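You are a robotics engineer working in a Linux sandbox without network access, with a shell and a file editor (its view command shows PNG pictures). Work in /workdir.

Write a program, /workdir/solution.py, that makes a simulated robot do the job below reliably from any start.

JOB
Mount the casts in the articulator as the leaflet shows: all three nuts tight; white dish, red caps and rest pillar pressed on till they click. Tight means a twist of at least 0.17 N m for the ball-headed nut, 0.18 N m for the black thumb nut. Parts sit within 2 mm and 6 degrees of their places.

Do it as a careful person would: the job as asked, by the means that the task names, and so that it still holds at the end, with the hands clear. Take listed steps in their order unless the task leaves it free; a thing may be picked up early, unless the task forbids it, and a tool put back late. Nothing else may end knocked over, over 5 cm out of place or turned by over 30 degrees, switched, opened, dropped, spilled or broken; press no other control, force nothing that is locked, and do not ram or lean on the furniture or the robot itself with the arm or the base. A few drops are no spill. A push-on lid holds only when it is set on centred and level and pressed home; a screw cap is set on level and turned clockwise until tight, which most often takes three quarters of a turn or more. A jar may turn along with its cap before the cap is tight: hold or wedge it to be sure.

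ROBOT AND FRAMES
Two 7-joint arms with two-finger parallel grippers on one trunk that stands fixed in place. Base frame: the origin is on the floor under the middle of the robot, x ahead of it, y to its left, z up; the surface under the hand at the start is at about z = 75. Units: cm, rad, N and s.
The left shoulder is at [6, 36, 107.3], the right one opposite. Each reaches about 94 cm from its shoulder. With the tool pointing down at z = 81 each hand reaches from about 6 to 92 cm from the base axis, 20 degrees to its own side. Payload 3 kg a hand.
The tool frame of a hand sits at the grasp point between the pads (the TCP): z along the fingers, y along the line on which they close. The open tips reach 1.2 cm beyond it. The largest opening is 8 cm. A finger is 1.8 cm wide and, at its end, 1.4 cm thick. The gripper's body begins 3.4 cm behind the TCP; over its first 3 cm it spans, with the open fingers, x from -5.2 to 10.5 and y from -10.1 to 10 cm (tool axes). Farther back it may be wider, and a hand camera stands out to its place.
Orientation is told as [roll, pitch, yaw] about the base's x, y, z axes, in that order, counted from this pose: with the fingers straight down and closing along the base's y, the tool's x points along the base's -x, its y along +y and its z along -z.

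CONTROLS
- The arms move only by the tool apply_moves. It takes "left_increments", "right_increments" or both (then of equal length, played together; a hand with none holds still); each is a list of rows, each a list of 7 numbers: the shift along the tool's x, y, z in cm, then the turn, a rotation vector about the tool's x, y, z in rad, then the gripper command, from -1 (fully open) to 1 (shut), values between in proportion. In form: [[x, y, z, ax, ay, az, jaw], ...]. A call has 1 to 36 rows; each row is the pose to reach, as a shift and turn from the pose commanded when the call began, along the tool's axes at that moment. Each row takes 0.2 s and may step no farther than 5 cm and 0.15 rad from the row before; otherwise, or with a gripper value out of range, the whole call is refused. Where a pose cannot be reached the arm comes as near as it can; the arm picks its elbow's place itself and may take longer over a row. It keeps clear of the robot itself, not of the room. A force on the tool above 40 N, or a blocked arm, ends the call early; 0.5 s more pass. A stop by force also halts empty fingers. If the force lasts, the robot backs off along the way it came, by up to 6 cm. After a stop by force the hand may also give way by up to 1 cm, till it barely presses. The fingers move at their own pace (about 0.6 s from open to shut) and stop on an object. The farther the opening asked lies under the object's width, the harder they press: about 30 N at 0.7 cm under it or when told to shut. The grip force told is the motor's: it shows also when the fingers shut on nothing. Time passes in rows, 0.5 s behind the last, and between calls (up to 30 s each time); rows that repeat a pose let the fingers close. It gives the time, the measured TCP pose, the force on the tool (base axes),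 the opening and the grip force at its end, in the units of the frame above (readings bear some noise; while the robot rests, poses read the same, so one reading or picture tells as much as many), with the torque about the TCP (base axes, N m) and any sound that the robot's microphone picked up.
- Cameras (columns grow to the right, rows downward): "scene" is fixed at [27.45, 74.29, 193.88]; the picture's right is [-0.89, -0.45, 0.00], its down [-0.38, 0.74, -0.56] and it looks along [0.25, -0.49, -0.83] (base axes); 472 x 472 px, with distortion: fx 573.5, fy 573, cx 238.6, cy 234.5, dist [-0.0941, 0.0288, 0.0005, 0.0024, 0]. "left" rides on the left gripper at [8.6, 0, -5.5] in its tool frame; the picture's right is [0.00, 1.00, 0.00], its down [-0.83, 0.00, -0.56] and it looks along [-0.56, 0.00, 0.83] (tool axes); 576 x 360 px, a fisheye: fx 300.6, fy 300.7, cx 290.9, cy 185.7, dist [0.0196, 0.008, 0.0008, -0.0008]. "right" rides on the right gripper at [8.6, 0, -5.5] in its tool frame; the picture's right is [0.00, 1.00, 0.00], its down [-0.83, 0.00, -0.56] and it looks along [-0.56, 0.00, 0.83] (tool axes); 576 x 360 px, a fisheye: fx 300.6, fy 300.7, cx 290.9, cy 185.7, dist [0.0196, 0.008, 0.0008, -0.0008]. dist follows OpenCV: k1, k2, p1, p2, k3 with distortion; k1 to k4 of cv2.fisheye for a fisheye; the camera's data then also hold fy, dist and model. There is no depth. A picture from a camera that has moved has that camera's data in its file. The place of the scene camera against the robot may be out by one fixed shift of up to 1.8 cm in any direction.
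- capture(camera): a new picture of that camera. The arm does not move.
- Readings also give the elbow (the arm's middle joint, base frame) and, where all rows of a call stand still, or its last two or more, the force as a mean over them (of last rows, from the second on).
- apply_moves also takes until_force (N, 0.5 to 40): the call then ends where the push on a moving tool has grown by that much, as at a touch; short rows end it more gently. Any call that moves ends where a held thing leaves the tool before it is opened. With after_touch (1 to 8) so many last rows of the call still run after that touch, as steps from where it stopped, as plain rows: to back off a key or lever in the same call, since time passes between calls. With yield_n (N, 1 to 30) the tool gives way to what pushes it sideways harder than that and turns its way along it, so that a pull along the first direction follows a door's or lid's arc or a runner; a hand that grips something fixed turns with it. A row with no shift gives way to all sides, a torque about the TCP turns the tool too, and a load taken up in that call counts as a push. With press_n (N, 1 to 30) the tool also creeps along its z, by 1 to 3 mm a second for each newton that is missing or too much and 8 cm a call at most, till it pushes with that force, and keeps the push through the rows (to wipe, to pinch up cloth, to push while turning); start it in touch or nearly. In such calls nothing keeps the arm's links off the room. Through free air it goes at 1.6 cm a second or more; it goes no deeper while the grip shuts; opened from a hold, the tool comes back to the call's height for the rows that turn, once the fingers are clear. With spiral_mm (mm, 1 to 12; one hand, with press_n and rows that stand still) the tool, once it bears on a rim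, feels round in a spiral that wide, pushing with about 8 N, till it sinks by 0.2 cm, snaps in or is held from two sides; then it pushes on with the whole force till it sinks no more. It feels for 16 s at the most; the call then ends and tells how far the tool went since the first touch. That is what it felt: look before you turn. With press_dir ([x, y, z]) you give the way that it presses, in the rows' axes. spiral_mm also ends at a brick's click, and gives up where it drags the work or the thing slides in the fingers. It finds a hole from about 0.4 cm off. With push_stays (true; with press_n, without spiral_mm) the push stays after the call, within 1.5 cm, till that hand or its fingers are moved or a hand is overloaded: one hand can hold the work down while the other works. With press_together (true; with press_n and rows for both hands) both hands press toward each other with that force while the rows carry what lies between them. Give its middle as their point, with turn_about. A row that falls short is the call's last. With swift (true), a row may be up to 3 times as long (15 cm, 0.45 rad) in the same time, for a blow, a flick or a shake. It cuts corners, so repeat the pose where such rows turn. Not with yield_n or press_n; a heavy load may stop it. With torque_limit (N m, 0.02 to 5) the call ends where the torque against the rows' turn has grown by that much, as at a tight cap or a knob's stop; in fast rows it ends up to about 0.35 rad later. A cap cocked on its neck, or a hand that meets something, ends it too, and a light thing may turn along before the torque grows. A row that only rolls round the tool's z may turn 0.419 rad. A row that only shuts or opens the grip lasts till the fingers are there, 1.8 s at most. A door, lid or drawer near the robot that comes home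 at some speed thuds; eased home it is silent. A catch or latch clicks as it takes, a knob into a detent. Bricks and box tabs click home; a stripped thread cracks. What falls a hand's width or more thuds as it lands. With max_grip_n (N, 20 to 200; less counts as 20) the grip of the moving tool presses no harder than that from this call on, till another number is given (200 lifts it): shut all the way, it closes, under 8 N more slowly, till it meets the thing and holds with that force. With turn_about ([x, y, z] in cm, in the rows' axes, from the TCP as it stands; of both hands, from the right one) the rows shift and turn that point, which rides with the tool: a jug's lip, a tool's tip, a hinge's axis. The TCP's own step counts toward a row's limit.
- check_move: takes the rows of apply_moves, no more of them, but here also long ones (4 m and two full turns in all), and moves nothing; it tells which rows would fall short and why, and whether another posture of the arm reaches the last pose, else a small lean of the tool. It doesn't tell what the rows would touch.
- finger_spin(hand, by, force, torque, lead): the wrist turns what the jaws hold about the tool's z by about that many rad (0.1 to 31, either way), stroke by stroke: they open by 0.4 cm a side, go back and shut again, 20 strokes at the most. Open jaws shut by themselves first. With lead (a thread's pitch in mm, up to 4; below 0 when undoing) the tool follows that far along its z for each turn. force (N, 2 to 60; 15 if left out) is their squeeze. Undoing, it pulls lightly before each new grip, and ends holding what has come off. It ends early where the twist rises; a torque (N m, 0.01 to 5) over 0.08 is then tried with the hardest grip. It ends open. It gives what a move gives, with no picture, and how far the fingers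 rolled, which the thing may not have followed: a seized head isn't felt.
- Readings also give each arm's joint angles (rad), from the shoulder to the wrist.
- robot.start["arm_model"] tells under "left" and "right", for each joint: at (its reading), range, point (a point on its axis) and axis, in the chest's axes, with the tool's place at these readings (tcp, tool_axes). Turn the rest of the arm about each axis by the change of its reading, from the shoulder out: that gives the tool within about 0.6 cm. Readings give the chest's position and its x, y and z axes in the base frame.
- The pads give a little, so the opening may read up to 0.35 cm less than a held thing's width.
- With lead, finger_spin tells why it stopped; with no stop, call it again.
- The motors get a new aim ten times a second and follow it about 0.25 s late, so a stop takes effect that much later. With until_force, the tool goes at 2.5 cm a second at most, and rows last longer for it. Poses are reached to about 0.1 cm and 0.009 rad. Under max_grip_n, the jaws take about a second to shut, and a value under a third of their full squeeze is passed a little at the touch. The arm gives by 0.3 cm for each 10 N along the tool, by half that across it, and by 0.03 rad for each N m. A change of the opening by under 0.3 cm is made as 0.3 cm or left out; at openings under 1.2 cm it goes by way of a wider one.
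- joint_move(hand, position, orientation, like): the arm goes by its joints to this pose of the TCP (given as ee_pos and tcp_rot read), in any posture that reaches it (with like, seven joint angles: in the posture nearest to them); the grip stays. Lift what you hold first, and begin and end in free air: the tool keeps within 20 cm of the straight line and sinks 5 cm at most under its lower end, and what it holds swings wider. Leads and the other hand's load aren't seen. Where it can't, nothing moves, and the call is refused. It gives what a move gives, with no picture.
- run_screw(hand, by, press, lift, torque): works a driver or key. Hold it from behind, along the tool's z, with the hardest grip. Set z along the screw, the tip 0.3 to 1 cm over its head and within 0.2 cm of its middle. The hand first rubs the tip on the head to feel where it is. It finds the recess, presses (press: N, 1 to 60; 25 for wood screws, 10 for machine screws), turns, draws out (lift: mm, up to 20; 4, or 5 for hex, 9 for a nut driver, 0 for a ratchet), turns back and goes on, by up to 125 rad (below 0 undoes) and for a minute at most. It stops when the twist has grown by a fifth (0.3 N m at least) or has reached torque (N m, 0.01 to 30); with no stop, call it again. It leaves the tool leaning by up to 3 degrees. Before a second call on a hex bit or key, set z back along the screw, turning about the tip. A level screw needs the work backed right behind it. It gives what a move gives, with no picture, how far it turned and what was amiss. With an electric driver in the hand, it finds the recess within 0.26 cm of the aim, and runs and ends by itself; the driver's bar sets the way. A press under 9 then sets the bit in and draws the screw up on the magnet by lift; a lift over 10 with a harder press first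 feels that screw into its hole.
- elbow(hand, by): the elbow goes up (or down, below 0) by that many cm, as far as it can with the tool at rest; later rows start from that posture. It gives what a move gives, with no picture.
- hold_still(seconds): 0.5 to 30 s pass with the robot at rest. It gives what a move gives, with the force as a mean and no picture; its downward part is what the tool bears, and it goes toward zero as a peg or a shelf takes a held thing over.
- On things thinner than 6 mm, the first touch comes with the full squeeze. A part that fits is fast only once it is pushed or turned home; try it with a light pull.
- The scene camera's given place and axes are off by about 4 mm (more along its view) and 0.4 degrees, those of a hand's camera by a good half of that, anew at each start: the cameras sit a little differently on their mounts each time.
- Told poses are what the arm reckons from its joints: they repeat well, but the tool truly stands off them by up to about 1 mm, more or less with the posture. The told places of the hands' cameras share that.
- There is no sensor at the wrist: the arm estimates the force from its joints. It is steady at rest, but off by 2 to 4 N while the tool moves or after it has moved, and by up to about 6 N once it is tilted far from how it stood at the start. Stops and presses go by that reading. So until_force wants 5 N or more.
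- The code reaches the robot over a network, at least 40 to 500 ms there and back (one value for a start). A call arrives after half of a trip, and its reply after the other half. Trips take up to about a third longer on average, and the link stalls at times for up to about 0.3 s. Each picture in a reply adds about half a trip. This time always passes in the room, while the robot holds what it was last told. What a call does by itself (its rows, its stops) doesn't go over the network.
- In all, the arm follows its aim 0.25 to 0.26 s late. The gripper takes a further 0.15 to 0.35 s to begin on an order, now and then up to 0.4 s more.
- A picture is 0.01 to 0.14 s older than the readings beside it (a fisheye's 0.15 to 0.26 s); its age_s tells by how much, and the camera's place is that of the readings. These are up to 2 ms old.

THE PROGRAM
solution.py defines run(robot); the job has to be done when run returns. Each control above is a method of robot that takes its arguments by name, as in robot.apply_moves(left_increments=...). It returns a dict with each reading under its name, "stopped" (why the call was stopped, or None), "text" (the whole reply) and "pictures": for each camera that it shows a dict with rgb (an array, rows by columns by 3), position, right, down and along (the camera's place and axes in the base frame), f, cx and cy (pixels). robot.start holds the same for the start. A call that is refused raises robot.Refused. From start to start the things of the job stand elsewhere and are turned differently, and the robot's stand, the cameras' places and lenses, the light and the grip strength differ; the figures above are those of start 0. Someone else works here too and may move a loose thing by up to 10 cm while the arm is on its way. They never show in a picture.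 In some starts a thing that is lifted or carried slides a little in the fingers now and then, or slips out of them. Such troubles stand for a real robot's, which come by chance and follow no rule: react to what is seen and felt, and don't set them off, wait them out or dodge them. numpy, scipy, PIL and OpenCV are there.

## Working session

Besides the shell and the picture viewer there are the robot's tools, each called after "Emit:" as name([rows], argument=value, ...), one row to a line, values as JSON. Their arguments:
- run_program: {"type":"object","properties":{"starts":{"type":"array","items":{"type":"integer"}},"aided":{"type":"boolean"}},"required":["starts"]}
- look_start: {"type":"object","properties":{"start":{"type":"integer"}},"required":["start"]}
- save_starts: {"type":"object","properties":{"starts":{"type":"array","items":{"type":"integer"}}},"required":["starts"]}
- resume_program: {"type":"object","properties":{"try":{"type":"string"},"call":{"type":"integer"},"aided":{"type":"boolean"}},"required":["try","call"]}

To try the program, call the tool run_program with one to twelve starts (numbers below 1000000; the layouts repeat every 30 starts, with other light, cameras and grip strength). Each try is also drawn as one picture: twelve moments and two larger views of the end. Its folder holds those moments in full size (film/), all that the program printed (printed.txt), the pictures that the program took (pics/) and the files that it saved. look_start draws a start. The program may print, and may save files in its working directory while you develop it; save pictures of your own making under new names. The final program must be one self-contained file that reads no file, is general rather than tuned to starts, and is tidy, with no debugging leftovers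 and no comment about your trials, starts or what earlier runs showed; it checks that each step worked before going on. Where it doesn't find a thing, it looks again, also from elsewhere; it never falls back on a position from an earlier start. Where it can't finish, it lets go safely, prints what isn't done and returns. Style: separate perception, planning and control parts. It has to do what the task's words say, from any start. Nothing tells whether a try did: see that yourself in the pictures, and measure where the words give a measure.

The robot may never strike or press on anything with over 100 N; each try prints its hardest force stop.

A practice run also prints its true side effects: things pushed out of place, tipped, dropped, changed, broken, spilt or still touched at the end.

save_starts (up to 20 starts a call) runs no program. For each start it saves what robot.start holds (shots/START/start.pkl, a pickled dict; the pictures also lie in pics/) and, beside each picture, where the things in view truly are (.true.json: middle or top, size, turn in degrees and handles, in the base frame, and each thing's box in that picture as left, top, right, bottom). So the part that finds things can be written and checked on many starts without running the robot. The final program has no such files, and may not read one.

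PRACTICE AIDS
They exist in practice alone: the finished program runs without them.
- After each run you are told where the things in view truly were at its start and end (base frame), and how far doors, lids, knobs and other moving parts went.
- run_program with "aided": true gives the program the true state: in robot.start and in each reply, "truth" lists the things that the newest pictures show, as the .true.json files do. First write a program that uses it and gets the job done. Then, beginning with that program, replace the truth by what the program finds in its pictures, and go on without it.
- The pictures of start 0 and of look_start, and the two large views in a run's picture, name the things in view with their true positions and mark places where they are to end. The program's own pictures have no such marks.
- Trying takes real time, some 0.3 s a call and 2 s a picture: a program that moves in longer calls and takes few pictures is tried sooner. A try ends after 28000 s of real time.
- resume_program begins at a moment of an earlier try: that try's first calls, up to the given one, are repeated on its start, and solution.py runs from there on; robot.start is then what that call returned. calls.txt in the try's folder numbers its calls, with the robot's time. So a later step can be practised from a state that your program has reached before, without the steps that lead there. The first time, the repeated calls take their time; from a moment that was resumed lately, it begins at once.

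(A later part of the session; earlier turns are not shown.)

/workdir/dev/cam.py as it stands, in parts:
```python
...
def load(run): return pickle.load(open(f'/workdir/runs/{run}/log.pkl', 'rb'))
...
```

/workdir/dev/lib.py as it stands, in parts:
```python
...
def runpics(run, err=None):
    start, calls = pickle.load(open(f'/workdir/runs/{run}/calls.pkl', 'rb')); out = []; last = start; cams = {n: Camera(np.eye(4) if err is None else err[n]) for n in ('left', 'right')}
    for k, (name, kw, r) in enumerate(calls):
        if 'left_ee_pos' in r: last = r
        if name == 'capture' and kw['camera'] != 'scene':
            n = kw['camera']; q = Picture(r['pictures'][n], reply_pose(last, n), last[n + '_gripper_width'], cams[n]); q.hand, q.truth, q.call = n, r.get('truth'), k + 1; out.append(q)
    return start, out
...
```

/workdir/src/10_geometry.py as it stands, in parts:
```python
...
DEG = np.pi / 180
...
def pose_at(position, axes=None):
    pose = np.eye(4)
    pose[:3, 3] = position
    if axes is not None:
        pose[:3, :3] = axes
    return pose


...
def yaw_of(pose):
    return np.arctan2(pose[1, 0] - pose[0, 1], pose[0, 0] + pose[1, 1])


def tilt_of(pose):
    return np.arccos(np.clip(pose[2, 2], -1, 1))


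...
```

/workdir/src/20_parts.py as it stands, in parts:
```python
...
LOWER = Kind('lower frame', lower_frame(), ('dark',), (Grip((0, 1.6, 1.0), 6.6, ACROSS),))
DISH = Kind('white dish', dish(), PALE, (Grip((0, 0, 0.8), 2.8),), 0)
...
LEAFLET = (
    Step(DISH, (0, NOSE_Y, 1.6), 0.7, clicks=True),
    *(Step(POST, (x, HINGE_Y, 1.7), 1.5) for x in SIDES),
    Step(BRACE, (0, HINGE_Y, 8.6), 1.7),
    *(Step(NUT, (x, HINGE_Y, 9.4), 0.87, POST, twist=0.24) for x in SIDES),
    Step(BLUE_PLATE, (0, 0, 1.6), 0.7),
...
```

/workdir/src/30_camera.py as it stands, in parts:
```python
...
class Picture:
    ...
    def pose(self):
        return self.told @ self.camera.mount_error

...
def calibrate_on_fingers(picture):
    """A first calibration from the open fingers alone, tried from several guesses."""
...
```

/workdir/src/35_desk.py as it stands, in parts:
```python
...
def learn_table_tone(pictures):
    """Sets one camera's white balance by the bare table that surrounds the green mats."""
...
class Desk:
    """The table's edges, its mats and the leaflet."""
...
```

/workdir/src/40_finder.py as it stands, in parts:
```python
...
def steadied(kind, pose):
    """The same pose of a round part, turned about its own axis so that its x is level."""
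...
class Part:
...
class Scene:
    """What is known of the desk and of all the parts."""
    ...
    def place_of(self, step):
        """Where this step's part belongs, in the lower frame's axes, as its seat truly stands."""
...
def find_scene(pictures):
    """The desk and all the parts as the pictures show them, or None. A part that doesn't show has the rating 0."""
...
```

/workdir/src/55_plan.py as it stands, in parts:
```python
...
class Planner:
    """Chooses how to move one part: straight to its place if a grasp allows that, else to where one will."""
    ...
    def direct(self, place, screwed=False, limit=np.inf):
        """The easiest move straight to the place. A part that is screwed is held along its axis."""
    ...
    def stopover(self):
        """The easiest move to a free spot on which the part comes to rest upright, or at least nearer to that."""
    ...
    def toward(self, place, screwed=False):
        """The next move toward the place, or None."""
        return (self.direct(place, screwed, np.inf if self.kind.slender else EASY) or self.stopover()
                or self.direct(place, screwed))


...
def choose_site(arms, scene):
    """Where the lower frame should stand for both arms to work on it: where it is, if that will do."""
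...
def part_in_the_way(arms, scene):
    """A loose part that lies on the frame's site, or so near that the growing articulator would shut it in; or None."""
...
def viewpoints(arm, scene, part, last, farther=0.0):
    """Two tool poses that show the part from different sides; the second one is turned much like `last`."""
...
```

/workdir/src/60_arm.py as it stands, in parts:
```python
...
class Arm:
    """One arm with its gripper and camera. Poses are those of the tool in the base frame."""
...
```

```bash
cd /workdir/dev && cat >> lib.py <<'E'
def loadcalls(run):
    f=open(f'/workdir/runs/{run}/calls.pks','rb'); start=pickle.load(f); calls=[]
    try:
        while True: calls.append(pickle.load(f))
    except Exception: pass
    return start,calls
class FakeRobot:
    def __init__(s,start): s.start=start
def ps(p): return f'[{p[0,3]:.2f} {p[1,3]:.2f} {p[2,3]:.2f} y{yaw_of(p)/DEG:.1f} t{tilt_of(p)/DEG:.1f}]'
KINDS={k.name:k for k in [LOWER]+[s.kind for s in LEAFLET]}
def freeze_scene(s):
    pp=lambda L:[(p.kind.name,p.pose,p.rating) for p in L]; d=s.desk
    return dict(desk=(d.front,d.right,d.left,d.mats,d.leaflet,d.rough),frame=s.frame.pose,loose=pp(s.loose),mounted=pp(s.mounted),holders=s.holders)
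def thaw(S):
    pp=lambda L:[Part(KINDS[n],p,r) for n,p,r in L]
    return Scene(Desk(*S['desk']),Part(LOWER,S['frame'],.5),pp(S['loose']),pp(S['mounted']),S['holders'],S['frame'])
E
cat > t8.py <<'E'
from lib import *
import time,os
for run in sys.argv[1:]:
    st,P=runpics(run); P=P[:8]; f=f'/tmp/scene_{run}.pkl'
    if not os.path.exists(f):
        for n in('left','right'):
            Q=[p for p in P if p.hand==n]; learn_table_tone(Q); calibrate_on_fingers(Q[0])
        pickle.dump(freeze_scene(find_scene(P)),open(f,'wb'))
    scene=thaw(pickle.load(open(f,'rb'))); arms=[Arm(FakeRobot(st),n) for n in('left','right')]
    for p in scene.loose:
        if p.kind is DISH and tilt_of(p.pose)>3: p.pose=pose_at(p.middle-[0,0,.7])
    t0=time.time(); scene.site=choose_site(arms,scene); print(run,'site',ps(scene.frame.pose),ps(scene.site),'%.1f'%(time.time()-t0)); out=[]
    def show(part,m):
        global t0
        if not m: out.append(part.kind.name+' NONE')
        else:
            a,b=part.pose@m.grasp,m.target@m.grasp
            out.append(f"{part.kind.name[:6]} {m.arm.name[0]} {np.arccos(-a[2,2])/DEG:.0f}/{np.arccos(-b[2,2])/DEG:.0f}"+('' if m.settled is None else f' STOP t{tilt_of(part.pose)/DEG:.0f}>{tilt_of(m.target)/DEG:.0f}>{tilt_of(m.settled)/DEG:.0f}@{m.target[0,3]:.0f},{m.target[1,3]:.0f}')+(f' {time.time()-t0:.0f}s' if time.time()-t0>2 else ''))
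        t0=time.time()
    while (part:=part_in_the_way(arms,scene)):
        m=Planner(arms,scene,part).stopover(); show(part,m)
        if not m: break
        part.pose=steadied(part.kind,m.settled)
    if scene.site is not scene.frame.pose: show(scene.frame,Planner(arms,scene,scene.frame).direct(scene.site)); scene.frame.pose=scene.site
    for step in LEAFLET:
        part=[p for p in scene.loose if p.kind is step.kind][0]
        for _ in range(4):
            m=Planner(arms,scene,part).toward(scene.frame.pose@scene.place_of(step),step.twist>0); show(part,m)
            if m and len(viewpoints(m.arm,scene,part,part.pose@m.grasp))<2: out.append('NOVIEW')
            if not m or m.settled is None: break
            part.pose=steadied(part.kind,m.settled)
        scene.loose.remove(part); scene.mounted.append(Part(step.kind,pose_at(step.place)))
    print('   ',' | '.join(out))
E
timeout 550 python3 t8.py 008_start3{0,1,2} > /tmp/o1 2>&1 & timeout 550 python3 t8.py 008_start3{3,4,5} > /tmp/o2 2>&1; wait; cat /tmp/o1 /tmp/o2
```

```text
008_start30 site [72.81 3.63 75.08 y-85.2 t0.0] [62.05 1.00 75.00 y-85.2 t0.0] 0.1
    wax bite NONE | lower  l 7/8 | white  r 0/0 | post l 6/8 | post l 7/8 | brace l 8/8 | ball-h r 0/0 | ball-h r 0/0 | blue p l 15/15 | yellow l 9/8 | wax bite NONE | blue c l 7/8 | orange l 0/0 | upper  r 7/0 | pin r 7/8 | thumb  r 0/0 | red cap NONE | red ca r 35/22 STOP t173>120>125@75,-25 | red cap NONE | rest p r 37/52
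008_start31 site [52.33 -11.91 75.08 y-81.4 t0.1] [52.33 -11.91 75.08 y-81.4 t0.1] 0.1
    white  l 4/0 | post l 0/0 | post r 0/0 | brace l 1/0 | ball-h l 0/0 | ball-h r 0/0 | blue p l 15/15 | yellow r 8/7 | wax bi l 2/0 | blue c r 0/0 | orange l 0/0 | upper  r 4/0 | pin r 0/0 | thumb  r 0/0 | red ca r 7/8 | red ca r 15/15 | rest pillar NONE
008_start32 site [67.86 7.63 74.67 y-78.5 t0.0] [59.85 4.00 75.00 y-78.5 t0.0] 0.1
    orange plate NONE | lower  l 0/0 | white  r 0/0 | post l 0/0 | post l 0/0 | brace l 3/0 | ball-h r 4/0 | ball-h r 6/0 | blue p l 15/15 | yellow l 10/8 | wax bi l 0/0 | blue c l 24/23 | orange plate NONE | upper  r 6/0 | pin r 0/0 | thumb  l 0/0 | red ca r 2/8 | red ca r 0/0 | rest pillar NONE
008_start33 site [64.73 8.51 75.21 y-80.0 t0.0] [61.85 2.00 75.00 y-80.0 t0.0] 0.4
    rest p l 41/38 STOP t86>8>0@51,-14 2s | lower  l 0/0 | white  r 0/0 | post l 0/0 | post l 0/0 | brace l 7/0 | ball-h r 0/0 | ball-h r 0/0 | blue p l 22/15 STOP t0>8>0@76,52 | blue p l 15/15 | yellow l 9/8 | wax bi r 3/0 | blue c l 0/0 | orange r 3/0 | upper  r 1/0 | pin r 0/0 | thumb  r 0/0 | red ca l 0/0 | red ca l 15/15 | rest p l 0/0
008_start34 site [77.46 7.59 74.63 y-91.7 t0.1] [61.05 9.00 75.00 y-90.0 t0.0] 0.1
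    wax bite NONE | lower frame NONE | white  l 0/0 | post l 7/8 | post l 7/8 | brace l 2/0 | ball-h r 0/0 | ball-h r 0/0 | blue p l 15/15 | yellow l 6/8 | wax bite NONE | blue c l 32/22 STOP t2>8>0@64,58 | blue c l 0/0 | orange plate NONE | upper  r 6/0 | pin r 7/8 | thumb  r 26/0 | red cap NONE | red cap NONE | rest pillar NONE
008_start35 site [56.24 1.13 75.09 y-103.3 t0.0] [56.24 1.13 75.09 y-103.3 t0.0] 0.0
    white  r 6/0 | post l 2/0 | post l 0/0 | brace l 3/0 | ball-h r 0/0 | ball-h r 0/0 | blue p l 15/15 | yellow l 8/7 | wax bi l 4/0 | blue c r 0/0 | orange l 0/0 | upper  r 6/0 | pin r 0/0 | thumb  r 0/0 | red ca r 0/0 | red ca r 0/0 | rest pillar NONE
```

```bash
cd /workdir; ls; ls src dev runs; wc -l src/* dev/*.py; cat dev/build.sh
```

```text
__pycache__
dev
pics
runs
shots
solution.py
src
start0
view
dev:
base.py
build.sh
cam.py
err_left.pkl
errs.pkl
hooks.py
leaf.py
lib.py
meas1.py
meas2.py
meas3.py
meas4.py
meas5.py
mont.py
options.txt
recorder.py
t1.py
t2.py
t3.py
t4.py
t5.py
t6.py
t7.py
t8.py
truth.py
x_phys.py
x_survey.py

runs:
002_start1
004_start1
005_start1
006_start12
006_start3
007_start1
008_start30
008_start31
008_start32
008_start33
008_start34
008_start35
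009_start22
010_start22
011_start22

src:
00_head.py
10_geometry.py
20_parts.py
30_camera.py
35_desk.py
40_finder.py
50_kinematics.py
55_plan.py
60_arm.py
70_lookout.py
80_handler.py
90_job.py
    14 src/00_head.py
   280 src/10_geometry.py
   243 src/20_parts.py
   268 src/30_camera.py
   155 src/35_desk.py
   295 src/40_finder.py
   155 src/50_kinematics.py
   293 src/55_plan.py
   133 src/60_arm.py
   136 src/70_lookout.py
   174 src/80_handler.py
   139 src/90_job.py
    52 dev/base.py
    46 dev/cam.py
    97 dev/hooks.py
    22 dev/leaf.py
   111 dev/lib.py
    22 dev/meas1.py
    33 dev/meas2.py
    49 dev/meas3.py
    34 dev/meas4.py
    28 dev/meas5.py
    10 dev/mont.py
    23 dev/recorder.py
    10 dev/t1.py
    25 dev/t2.py
     7 dev/t3.py
    18 dev/t4.py
     9 dev/t5.py
    20 dev/t6.py
    16 dev/t7.py
    33 dev/t8.py
    14 dev/truth.py
   126 dev/x_phys.py
    15 dev/x_survey.py
  3105 total
#!/bin/bash
# build.sh [dev files...]: concatenates src/*.py and the given dev files into solution.py
cd /workdir; cat src/*.py "$@" > solution.py; python3 -m py_compile solution.py && wc -l solution.py
```

```bash
cd /workdir; cat src/00_head* src/10_geometry* src/20_parts*
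```

```text
"""Mounts two dental casts in an articulator, in the twelve steps of its leaflet."""

import copy
import itertools
from dataclasses import dataclass, field
from functools import cached_property, lru_cache

import cv2
import numpy as np
from scipy import ndimage
from scipy.interpolate import CubicSpline
from scipy.linalg import block_diag
from scipy.spatial import ConvexHull, KDTree
from scipy.spatial.transform import Rotation


# =============================================================================
# Geometry. Lengths are in cm; a pose is a 4 x 4 matrix.
# =============================================================================

UP = np.array([0.0, 0.0, 1.0])
DOWN = np.diag([-1.0, 1.0, -1.0])       # tool axes with the fingers straight down
DEG = np.pi / 180


def unit(v):
    v = np.asarray(v, float)
    return v / (np.linalg.norm(v, axis=-1, keepdims=True) + 1e-12)


def turn(vector):
    return Rotation.from_rotvec(np.asarray(vector, float)).as_matrix()


def turn_of(matrix):
    return Rotation.from_matrix(matrix[:3, :3]).as_rotvec()


def about_z(angle):
    c, s = np.cos(angle), np.sin(angle)
    return np.array([[c, -s, 0], [s, c, 0], [0, 0, 1.0]])


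def about_y(angle):
    c, s = np.cos(angle), np.sin(angle)
    return np.array([[c, 0, s], [0, 1.0, 0], [-s, 0, c]])


def pose_at(position, axes=None):
    pose = np.eye(4)
    pose[:3, 3] = position
    if axes is not None:
        pose[:3, :3] = axes
    return pose


def inverse(pose):
    return pose_at(-pose[:3, :3].T @ pose[:3, 3], pose[:3, :3].T)


def apply(pose, points):
    return np.asarray(points, float) @ pose[:3, :3].T + pose[:3, 3]


def shifted(pose, shift):
    return pose_at(pose[:3, 3] + shift, pose[:3, :3])


def turned_about(pose, axes, point):
    """The pose after the rotation `axes` about a point of the room."""
    return pose_at(point + axes @ (pose[:3, 3] - point), axes @ pose[:3, :3])


def turn_between(a, b):
    """The shortest rotation that takes direction a to direction b."""
    axis = np.cross(a, b)
    sine = np.linalg.norm(axis)
    if sine < 1e-9:
        return np.eye(3) if np.dot(a, b) > 0 else turn(np.pi * unit(np.cross(a, [0.6, 0.7, 0.1])))
    return turn(axis / sine * np.arctan2(sine, np.dot(a, b)))


def wrap(angle, period=2 * np.pi):
    return (angle + period / 2) % period - period / 2


def yaw_of(pose):
    return np.arctan2(pose[1, 0] - pose[0, 1], pose[0, 0] + pose[1, 1])


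def tilt_of(pose):
    return np.arccos(np.clip(pose[2, 2], -1, 1))


def gap_between(a, b):
    """Distance and angle between two poses."""
    return np.linalg.norm(a[:3, 3] - b[:3, 3]), np.linalg.norm(turn_of(a[:3, :3].T @ b[:3, :3]))


def blend(a, b, share):
    spin = turn_of(a[:3, :3].T @ b[:3, :3])
    return pose_at(a[:3, 3] + share * (b[:3, 3] - a[:3, 3]), a[:3, :3] @ turn(share * spin))


def tool_pose(position, yaw=0.0, pitch=0.0):
    """A tool that points down; with a pitch above 0 its camera side is raised."""
    return pose_at(position, about_z(yaw) @ about_y(pitch) @ DOWN)


def rectangle(half_x, half_y, x=0.0, y=0.0):
    return np.array([[-1, -1], [1, -1], [1, 1], [-1, 1]]) * [half_x, half_y] + [x, y]


def circle(radius, x=0.0, y=0.0, sides=24):
    angle = np.arange(sides) * 2 * np.pi / sides
    return radius * np.stack([np.cos(angle), np.sin(angle)], 1) + [x, y]


def mirrored(half):
    """A whole outline from its half at x > 0."""
    half = np.asarray(half, float)
    return np.vstack([half, half[::-1] * [-1, 1]])


def at_height(outline, z):
    return np.column_stack([outline, np.full(len(outline), z)])


class Solids:
    """A union of convex bodies, each given by its corner points."""

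    def __init__(self, bodies):
        planes = [np.unique(ConvexHull(b).equations.round(5), axis=0) for b in bodies]
        self.planes = np.vstack(planes).astype(np.float32)
        self.first = np.cumsum([0] + [len(p) for p in planes[:-1]])

    def _heights(self, points):
        return np.asarray(points, np.float32) @ self.planes[:, :3].T + self.planes[:, 3]

    def distance(self, points):
        """Never more than the true distance of each point; below 0 inside."""
        return np.maximum.reduceat(self._heights(points), self.first, axis=1).min(1)

    def hide(self, points, eye, shrink=0.02):
        """Which of the points a body hides from the eye."""
        near, far = self._heights(points) + shrink, self._heights(eye) + shrink
        with np.errstate(divide='ignore', invalid='ignore'):
            cut = near / (near - far)
        enter = np.maximum.reduceat(np.where(near > 0, np.where(far > 0, 2, cut), 0), self.first, axis=1)
        leave = np.minimum.reduceat(np.where((near <= 0) & (far > 0), cut, 1), self.first, axis=1)
        return (enter < leave).any(1)


class Shape:
    """A part's form: convex bodies, their colours, and sample points on the edges that a picture shows of it."""

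    def __init__(self, spacing=0.2):
        self.spacing, self.paint = spacing, ()
        self.bodies, self.paints, self.flanks, self.balls = [], [], [], []
        self.points, self.tangents = np.zeros((0, 3)), np.zeros((0, 3))

    def painted(self, *colours):
        """Sets the colours of the bodies that follow; none for a surface that mirrors the room."""
        self.paint = colours
        return self

    def _sample(self, points, tangents):
        self.points = np.vstack([self.points, points])
        self.tangents = np.vstack([self.tangents, unit(np.broadcast_to(tangents, np.shape(points)))])

    def _steps(self, length, margin=0.0):
        count = max(1, int((length - 2 * margin) / self.spacing + 0.377))
        return (margin + (np.arange(count) + 0.5) / count * (length - 2 * margin)) / length

    def line(self, a, b):
        a, b = np.asarray(a, float), np.asarray(b, float)
        length = np.linalg.norm(b - a)
        self._sample(a + self._steps(length, min(0.06, length / 4))[:, None] * (b - a), b - a)
        return self

    def loop(self, outline, z):
        corners = at_height(outline, z)
        for a, b in zip(corners, np.roll(corners, -1, 0)):
            self.line(a, b)
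        return self

    def curve(self, outline, z):
        corners = at_height(outline, z)
        self._sample(corners[1:-1], corners[2:] - corners[:-2])
        return self

    def ring(self, radius, z, x=0.0, y=0.0):
        angle = 2 * np.pi * self._steps(2 * np.pi * radius)
        out = np.stack([np.cos(angle), np.sin(angle), 0 * angle], 1)
        self._sample(radius * out + [x, y, z], np.cross(UP, out))
        return self

    def body(self, outline, low, high, top=None):
        self.bodies.append(np.vstack([at_height(outline, low), at_height(outline if top is None else top, high)]))
        self.paints.append(self.paint)
        return self

    def prism(self, outline, low, high, top=None):
        """A convex body with all its edges; `top` is the upper outline where it tapers."""
        top = outline if top is None else top
        for a, b in zip(at_height(outline, low), at_height(top, high)):
            self.line(a, b)
        return self.body(outline, low, high, top).loop(outline, low).loop(top, high)

    def round(self, radius, low, high, x=0.0, y=0.0, top=None, rims=(True, True)):
        """A cylinder or, with the upper radius `top`, a cone."""
        top = radius if top is None else top
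        for drawn, r, z in zip(rims, (radius, top), (low, high)):
            if drawn:
                self.ring(r, z, x, y)
        for share in self._steps(high - low, min(0.05, (high - low) / 4)):
            self.flanks.append([x, y, low + share * (high - low), radius + share * (top - radius),
                                (top - radius) / (high - low)])
        return self.body(circle(radius, x, y), low, high, circle(top, x, y))

    def ball(self, radius, z):
        self.balls.append((np.array([0, 0, z]), radius))
        rings = [at_height(circle(radius * np.cos(a), sides=10), z + radius * np.sin(a))
                 for a in np.radians([-75, -45, -15, 15, 45, 75])]
        self.bodies.append(np.vstack(rings))
        self.paints.append(self.paint)
        return self

    def add(self, other, pose):
        """Takes in another shape that stands upright at this pose."""
        self._sample(apply(pose, other.points), other.tangents @ pose[:3, :3].T)
        self.bodies += [apply(pose, body) for body in other.bodies]
        self.paints += other.paints
        self.flanks += [[*apply(pose, flank[:3]), *flank[3:]] for flank in other.flanks]
        self.balls += [(apply(pose, centre), radius) for centre, radius in other.balls]
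        return self

    @cached_property
    def solids(self):
        return Solids(self.bodies)

    @cached_property
    def corners(self):
        return np.vstack(self.bodies)

    @cached_property
    def middle(self):
        return (self.corners.min(0) + self.corners.max(0)) / 2

    @cached_property
    def radius(self):
        return np.linalg.norm(self.corners - self.middle, axis=1).max()

    @cached_property
    def filling(self):
        """Points spread evenly through the bodies."""
        low, high = self.corners.min(0), self.corners.max(0)
        points = np.random.default_rng(0).uniform(low, high, (6000, 3))
        return points[self.solids.distance(points) < 0]

    @cached_property
    def skin(self):
        """Points on the surface, about 0.4 cm apart."""
        low, high = self.corners.min(0) + 0.01, self.corners.max(0) - 0.01
        grid = np.stack(np.meshgrid(*(np.linspace(a, b, int((b - a) / 0.1) + 2) for a, b in zip(low, high))), -1).reshape(-1, 3)
        depth = np.concatenate([self.solids.distance(chunk) for chunk in np.array_split(grid, len(grid) // 20000 + 1)])
        shallow = (depth < 0) & (depth > -0.11)
        points = np.vstack([self.corners, grid[shallow][np.argsort(-depth[shallow])]])
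        return points[np.unique(np.floor(points / 0.45), axis=0, return_index=True)[1]]

    @cached_property
    def centroid(self):
        hulls = [ConvexHull(body) for body in self.bodies]
        return np.average([hull.points[hull.vertices].mean(0) for hull in hulls], 0, [hull.volume for hull in hulls])

    def edges_from(self, eye):
        """Points and tangents of all sharp edges and of the round bodies' outlines as seen from the eye."""
        points, tangents = [self.points], [self.tangents]
        if self.flanks:
            x, y, z, radius, slope = np.array(self.flanks).T
            bearing = np.arctan2(eye[1] - y, eye[0] - x)
            cosine = (radius + slope * (eye[2] - z)) / (np.hypot(eye[0] - x, eye[1] - y) + 1e-9)
            real = np.abs(cosine) < 0.98
            for side in (-1, 1):
                angle = bearing + side * np.arccos(np.clip(cosine, -1, 1))
                c, s = np.cos(angle), np.sin(angle)
                points.append(np.stack([x + radius * c, y + radius * s, z], 1)[real])
                tangents.append(unit(np.stack([slope * c, slope * s, 1 + 0 * c], 1))[real])
        for centre, radius in self.balls:
            view, share = unit(eye - centre), radius / np.linalg.norm(eye - centre)
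            out = at_height(circle(1.0, sides=20), 0) @ turn_between(UP, view).T
            points.append(centre + radius * (share * view + np.sqrt(1 - share ** 2) * out))
            tangents.append(np.cross(view, out))
        return np.vstack(points), np.vstack(tangents)


# =============================================================================
# The parts. Each has its origin in the middle of its underside, as mounted:
# z up, y toward the articulator's hinge.
# =============================================================================

HINGE_X, HINGE_Y, NOSE_Y = 4.6, 5.6, -6.2
PALE = ('white', 'metal')
CAST_BASE = mirrored([(0.6, -3.15), (1.6, -2.75), (2.52, -1.72), (2.9, -0.15), (2.9, 2.2), (2.5, 2.55)])
ARCH = [(0.0, -1.82), (0.85, -1.56), (1.48, -0.93), (1.89, -0.12), (2.12, 0.75), (2.23, 1.64), (2.26, 2.54)]


def arch(offset, count):
    """Points of the dental arch's middle line, moved outward by the offset."""
    knots = np.vstack([np.array(ARCH[:0:-1]) * [-1, 1], ARCH])
    line = CubicSpline(np.linspace(0, 1, len(knots)), knots)
    share = np.linspace(0, 1, count)
    return line(share) + offset * unit(line(share, 1))[:, ::-1] * [1, -1]


def with_arch(shape, inner, outer, low, high):
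    inside, outside = arch(inner, 9), arch(outer, 9)
    for k in range(8):
        shape.body(np.vstack([inside[k:k + 2], outside[k:k + 2]]), low, high)
    return shape


def with_key(shape, low, half=0.7):
    return shape.prism(rectangle(half, half), low, low + 0.62, rectangle(0.54, 0.54))


def lower_frame():
    half = [(1.8, -7.78), (3.3, -1.0), (3.3, 3.92), (5.8, 3.92), (6.22, 4.1), (6.4, 4.52), (6.4, 6.71),
            (6.22, 7.13), (5.8, 7.31)]
    shape = Shape().painted('dark').loop(mirrored(half), 0.3).loop(mirrored(half), 1.55)
    shape.body(mirrored(half[:3]), 0.0, 1.55).body(mirrored(half[3:]), 0.0, 1.55)
    for x in (-HINGE_X, HINGE_X):
        shape.prism(rectangle(1.2, 1.2, x, HINGE_Y), 1.55, 3.1).loop(rectangle(0.62, 0.62, x, HINGE_Y), 3.1)
    shape.painted().prism(rectangle(0.65, 0.65), 1.55, 2.22, rectangle(0.545, 0.545))
    return shape.round(0.42, 1.55, 2.22, 0, NOSE_Y)


def dish():
    return Shape(0.12).painted(*PALE).round(1.4, 0, 1.4).ring(1.24, 1.4).ring(0.45, 0)


def post():
    shape = Shape().prism(rectangle(0.57, 0.57), 0, 1.4).prism(rectangle(0.8, 0.8), 1.4, 6.9)
    return shape.painted(*PALE).body(rectangle(0.8, 0.8), 6.85, 6.9).round(0.39, 6.9, 8.6)


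def brace():
    shape = Shape().painted('dark').prism(rectangle(5.83, 1.0), 0, 0.78)
    return shape.ring(0.545, 0.78, HINGE_X).ring(0.545, 0.78, -HINGE_X)


def ball_nut():
    shape = Shape(0.12).painted('brass').round(1.23, 0, 1.02).ring(0.42, 0)
    return shape.painted().round(0.29, 1.02, 2.0, rims=(True, False)).ball(0.526, 2.357)


def plate(colour):
    return with_key(Shape().painted(colour).round(2.6, 0, 1.0), 1.0)


def yellow_cast():
    shape = Shape().painted('yellow').round(2.5, 0.0, 1.27, rims=(True, False)).prism(CAST_BASE, 1.27, 2.11)
    return with_arch(shape, -0.5, 0.5, 2.11, 3.7)


def wax_bite():
    shape = with_arch(Shape().painted('red'), -0.683, 0.683, 0.0, 1.1)
    for side in (-1, 1):
        wall = arch(side * 0.683, 49)
        shape.curve(wall, 0.0).curve(wall, 1.1).curve(arch(side * 0.477, 49), 1.1)
        for end in wall[[0, -1]]:
            shape.line([*end, 0.0], [*end, 1.1])
    return shape


def blue_cast():
    shape = with_arch(Shape().painted('teal'), -0.5, 0.5, 0.0, 1.58).prism(CAST_BASE, 1.58, 2.43)
    return with_key(shape.painted(*PALE).round(2.5, 2.43, 3.75), 3.75, 0.72)


def upper_frame():
    half = [(1.51, -7.4), (1.51, 4.27), (5.9, 4.27), (5.9, 6.9)]
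    shape = Shape().painted(*PALE).loop(mirrored(half), 0.0).loop(mirrored(half), 1.0).loop(rectangle(0.75, 0.75), 1.0)
    shape.body(mirrored(half[:2]), 0.0, 1.0).body(mirrored(half[2:]), 0.0, 1.0).painted()
    for x in (-HINGE_X, HINGE_X):
        shape.round(0.845, 1.0, 1.45, x, HINGE_Y).ring(0.6, 1.45, x, HINGE_Y)
    return shape.round(0.8, 1.0, 2.0, 0, NOSE_Y).ring(0.37, 2.0, 0, NOSE_Y).round(0.4, 1.0, 1.66, 0, HINGE_Y)


def pin():
    return Shape(0.15).round(0.33, 0, 11.1, rims=(False, False)).painted('dark').round(0.68, 11.1, 12.5)


def thumb_nut():
    return Shape(0.12).painted('dark').round(1.475, 0, 1.28).ring(0.31, 1.28)


def cap():
    shape = Shape(0.12).painted('red').round(1.12, 0, 1.09, rims=(True, False)).ring(0.88, 0)
    return shape.round(1.12, 1.09, 1.4, top=0.91, rims=(False, True))


def pillar():
    shape = Shape(0.12).painted(*PALE).round(0.68, 0, 3.0).ring(0.5, 0)
    shape.painted('dark').round(0.7, 3.0, 3.55, rims=(False, False))
    return shape.round(0.7, 3.55, 3.9, top=0.49, rims=(False, True))


@dataclass(frozen=True)
class Grip:
    """Where the pads may hold a part: the point between them, and the ways they close (none: all round)."""
    point: tuple
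    width: float
    bearings: tuple = ()


TILT_STEP = 2.5 * DEG
TILTS = np.arange(144) * TILT_STEP


@dataclass(frozen=True, eq=False)
class Kind:
    name: str
    shape: Shape
    colours: tuple              # by which it is looked for
    grips: tuple
    symmetry: int = 1           # equal positions in a turn about z; 0 for a round part
    reversible: bool = False    # fits either way up
    slender: bool = False       # stands only in a holder
    squeeze: float = 200.0      # the hardest grip that it is given

    def laid(self, tilt, bearing):
        """The part's pose on the level z = 0, tilted about the line on which pads of this bearing close."""
        axes = about_y(tilt) @ about_z(-np.pi / 2 - bearing)
        points = self.shape.corners @ axes.T
        return pose_at(-np.append((axes @ self.shape.middle)[:2], points[:, 2].min()), axes)

    @lru_cache(None)
    def settling(self, bearing):
        """For each of the TILTS, the number of the tilt at which the part comes to rest when let go."""
        heights = [apply(self.laid(tilt, bearing), self.shape.centroid)[2] for tilt in TILTS]
        numbers = np.arange(len(TILTS))
        ends = (numbers + np.argmin([np.roll(heights, 1), heights, np.roll(heights, -1)], 0) - 1) % len(TILTS)
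        for _ in range(7):
            ends = ends[ends]
        return ends

    @cached_property
    def rests(self):
        """The poses in which the part lies stable, the upright one first."""
        bearing = (self.grips[0].bearings or (0.0,))[0]
        ends = self.settling(bearing)
        stable = [k for k in range(1, len(TILTS)) if ends[k - 4] == ends[(k + 4) % len(TILTS)] == k]
        limit = 91 if self.reversible else 360 if self.symmetry == 1 else 181
        return [self.laid(TILTS[k], bearing) for k in [0] + stable if TILTS[k] < limit * DEG]


ACROSS, LENGTHWISE = (0.0, np.pi), (np.pi / 2, -np.pi / 2)

LOWER = Kind('lower frame', lower_frame(), ('dark',), (Grip((0, 1.6, 1.0), 6.6, ACROSS),))
DISH = Kind('white dish', dish(), PALE, (Grip((0, 0, 0.8), 2.8),), 0)
POST = Kind('post', post(), PALE, (Grip((0, 0, 6.0), 1.6, ACROSS + LENGTHWISE),), 4, slender=True)
BRACE = Kind('brace', brace(), ('dark',), (Grip((0, 0, 0.4), 2.0, LENGTHWISE),), 2, reversible=True)
NUT = Kind('ball-headed nut', ball_nut(), ('brass',), (Grip((0, 0, 0.55), 2.46),), 0)
BLUE_PLATE = Kind('blue plate', plate('blue'), ('blue',), (Grip((0, 0, 0.55), 5.2),), 4)
YELLOW_CAST = Kind('yellow cast', yellow_cast(), ('yellow',), (Grip((0, 0.7, 1.7), 5.8, ACROSS),))
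WAX = Kind('wax bite', wax_bite(), ('red',), (Grip((0, 1.4, 0.6), 5.8, ACROSS),), squeeze=20.0)
BLUE_CAST = Kind('blue cast', blue_cast(), PALE, (Grip((0, 0.7, 2.1), 5.8, ACROSS), Grip((0, 0, 3.2), 5.0)))
ORANGE_PLATE = Kind('orange plate', plate('orange').painted().round(0.29, 1.62, 2.85), ('orange',),
                    (Grip((0, 0, 0.55), 5.2),), 4)
UPPER = Kind('upper frame', upper_frame(), PALE, (Grip((0, 1.9, 0.55), 3.0, ACROSS),))
PIN = Kind('pin', pin(), ('dark',), (Grip((0, 0, 11.8), 1.36),), 0, slender=True)
THUMB_NUT = Kind('thumb nut', thumb_nut(), ('dark',), (Grip((0, 0, 0.7), 2.95),), 0, reversible=True)
CAP = Kind('red cap', cap(), ('red',), (Grip((0, 0, 0.65), 2.25),), 0)
PILLAR = Kind('rest pillar', pillar(), PALE + ('dark',), (Grip((0, 0, 2.9), 1.38), Grip((0, 0, 2.2), 1.38)), 0)


@dataclass(frozen=True)
class Step:
    """The mounting of one part."""
    kind: Kind
    place: tuple            # of its origin, in the lower frame's axes
    entry: float            # how far over that place it meets its seat
    seat: Kind = LOWER      # the part that guides it
    clicks: bool = False
    twist: float = 0.0      # N m to which it is screwed down


SIDES = (-HINGE_X, HINGE_X)
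LEAFLET = (
    Step(DISH, (0, NOSE_Y, 1.6), 0.7, clicks=True),
    *(Step(POST, (x, HINGE_Y, 1.7), 1.5) for x in SIDES),
    Step(BRACE, (0, HINGE_Y, 8.6), 1.7),
    *(Step(NUT, (x, HINGE_Y, 9.4), 0.87, POST, twist=0.24) for x in SIDES),
    Step(BLUE_PLATE, (0, 0, 1.6), 0.7),
    Step(YELLOW_CAST, (0, 0, 2.6), 0.62, BLUE_PLATE),
    Step(WAX, (0, -0.5, 5.95), 0.5, YELLOW_CAST),
    Step(BLUE_CAST, (0, 0, 6.7), 0.5, WAX),
    Step(ORANGE_PLATE, (0, 0, 10.4), 0.62, BLUE_CAST),
    Step(UPPER, (0, 0, 11.4), 1.9),
    Step(PIN, (0, NOSE_Y, 2.6), 10.8, UPPER),
    Step(THUMB_NUT, (0, 0, 12.4), 0.87, UPPER, twist=0.25),
    *(Step(CAP, (x, HINGE_Y, 12.4), 0.5, UPPER, clicks=True) for x in SIDES),
    Step(PILLAR, (0, HINGE_Y, 12.4), 0.7, UPPER, clicks=True),
)


# The robot's hand, in the tool's axes.

PALM_ROWS = 12          # rows of a hand camera's picture that its own palm fills


def finger_bodies(opening):
    """The fingers as convex bodies."""
    bodies = []
    for side in (-1, 1):
        def band(inner, outer, half_x):
            return rectangle(half_x, (outer - inner) / 2, 0, side * (opening + inner + outer) / 2)
        pad, wrist = band(0, 1.5, 0.9), band(1.2, 3.2, 1.1)
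        for (lower, low), (upper, high) in (((pad, 1.22), (pad, -0.55)), ((band(0.8, 1.6, 0.92), -0.3), (wrist, -2.3)),
                                            ((wrist, -2.3), (wrist, -3.6))):
            bodies.append(np.vstack([at_height(lower, low), at_height(upper, high)]))
    return bodies


@lru_cache(16)
def finger_marks(opening):
    """Those edges of the pads that the hand's own camera sees well."""
    shape = Shape(0.1).body(rectangle(0.1, 0.1), -9.0, -8.9)
    x, near, far = 0.735, -0.566, 1.14
    for a, b in (((x, 0.1, near), (x, 1.076, near)), ((x, 0.1, far), (x, 1.566, far)), ((x, 1.076, near), (x, 1.076, far)),
                 ((-x, 0.1, near), (-x, 0.876, near)), ((x, 1.566, far), (x, 1.566, 0)),
                 ((-x, -0.02, near), (-x, -0.02, 0.034)), ((-x, -0.02, far), (-x, -0.02, 0.64)),
                 ((-x, -0.02, far), (-0.25, -0.02, far)), ((0.25, -0.02, far), (x, -0.02, far))):
        for side in (-1, 1):
            shape.line(*((np.array(p) + [0, opening / 2, 0]) * [1, side, 1] for p in (a, b)))
    return shape
```

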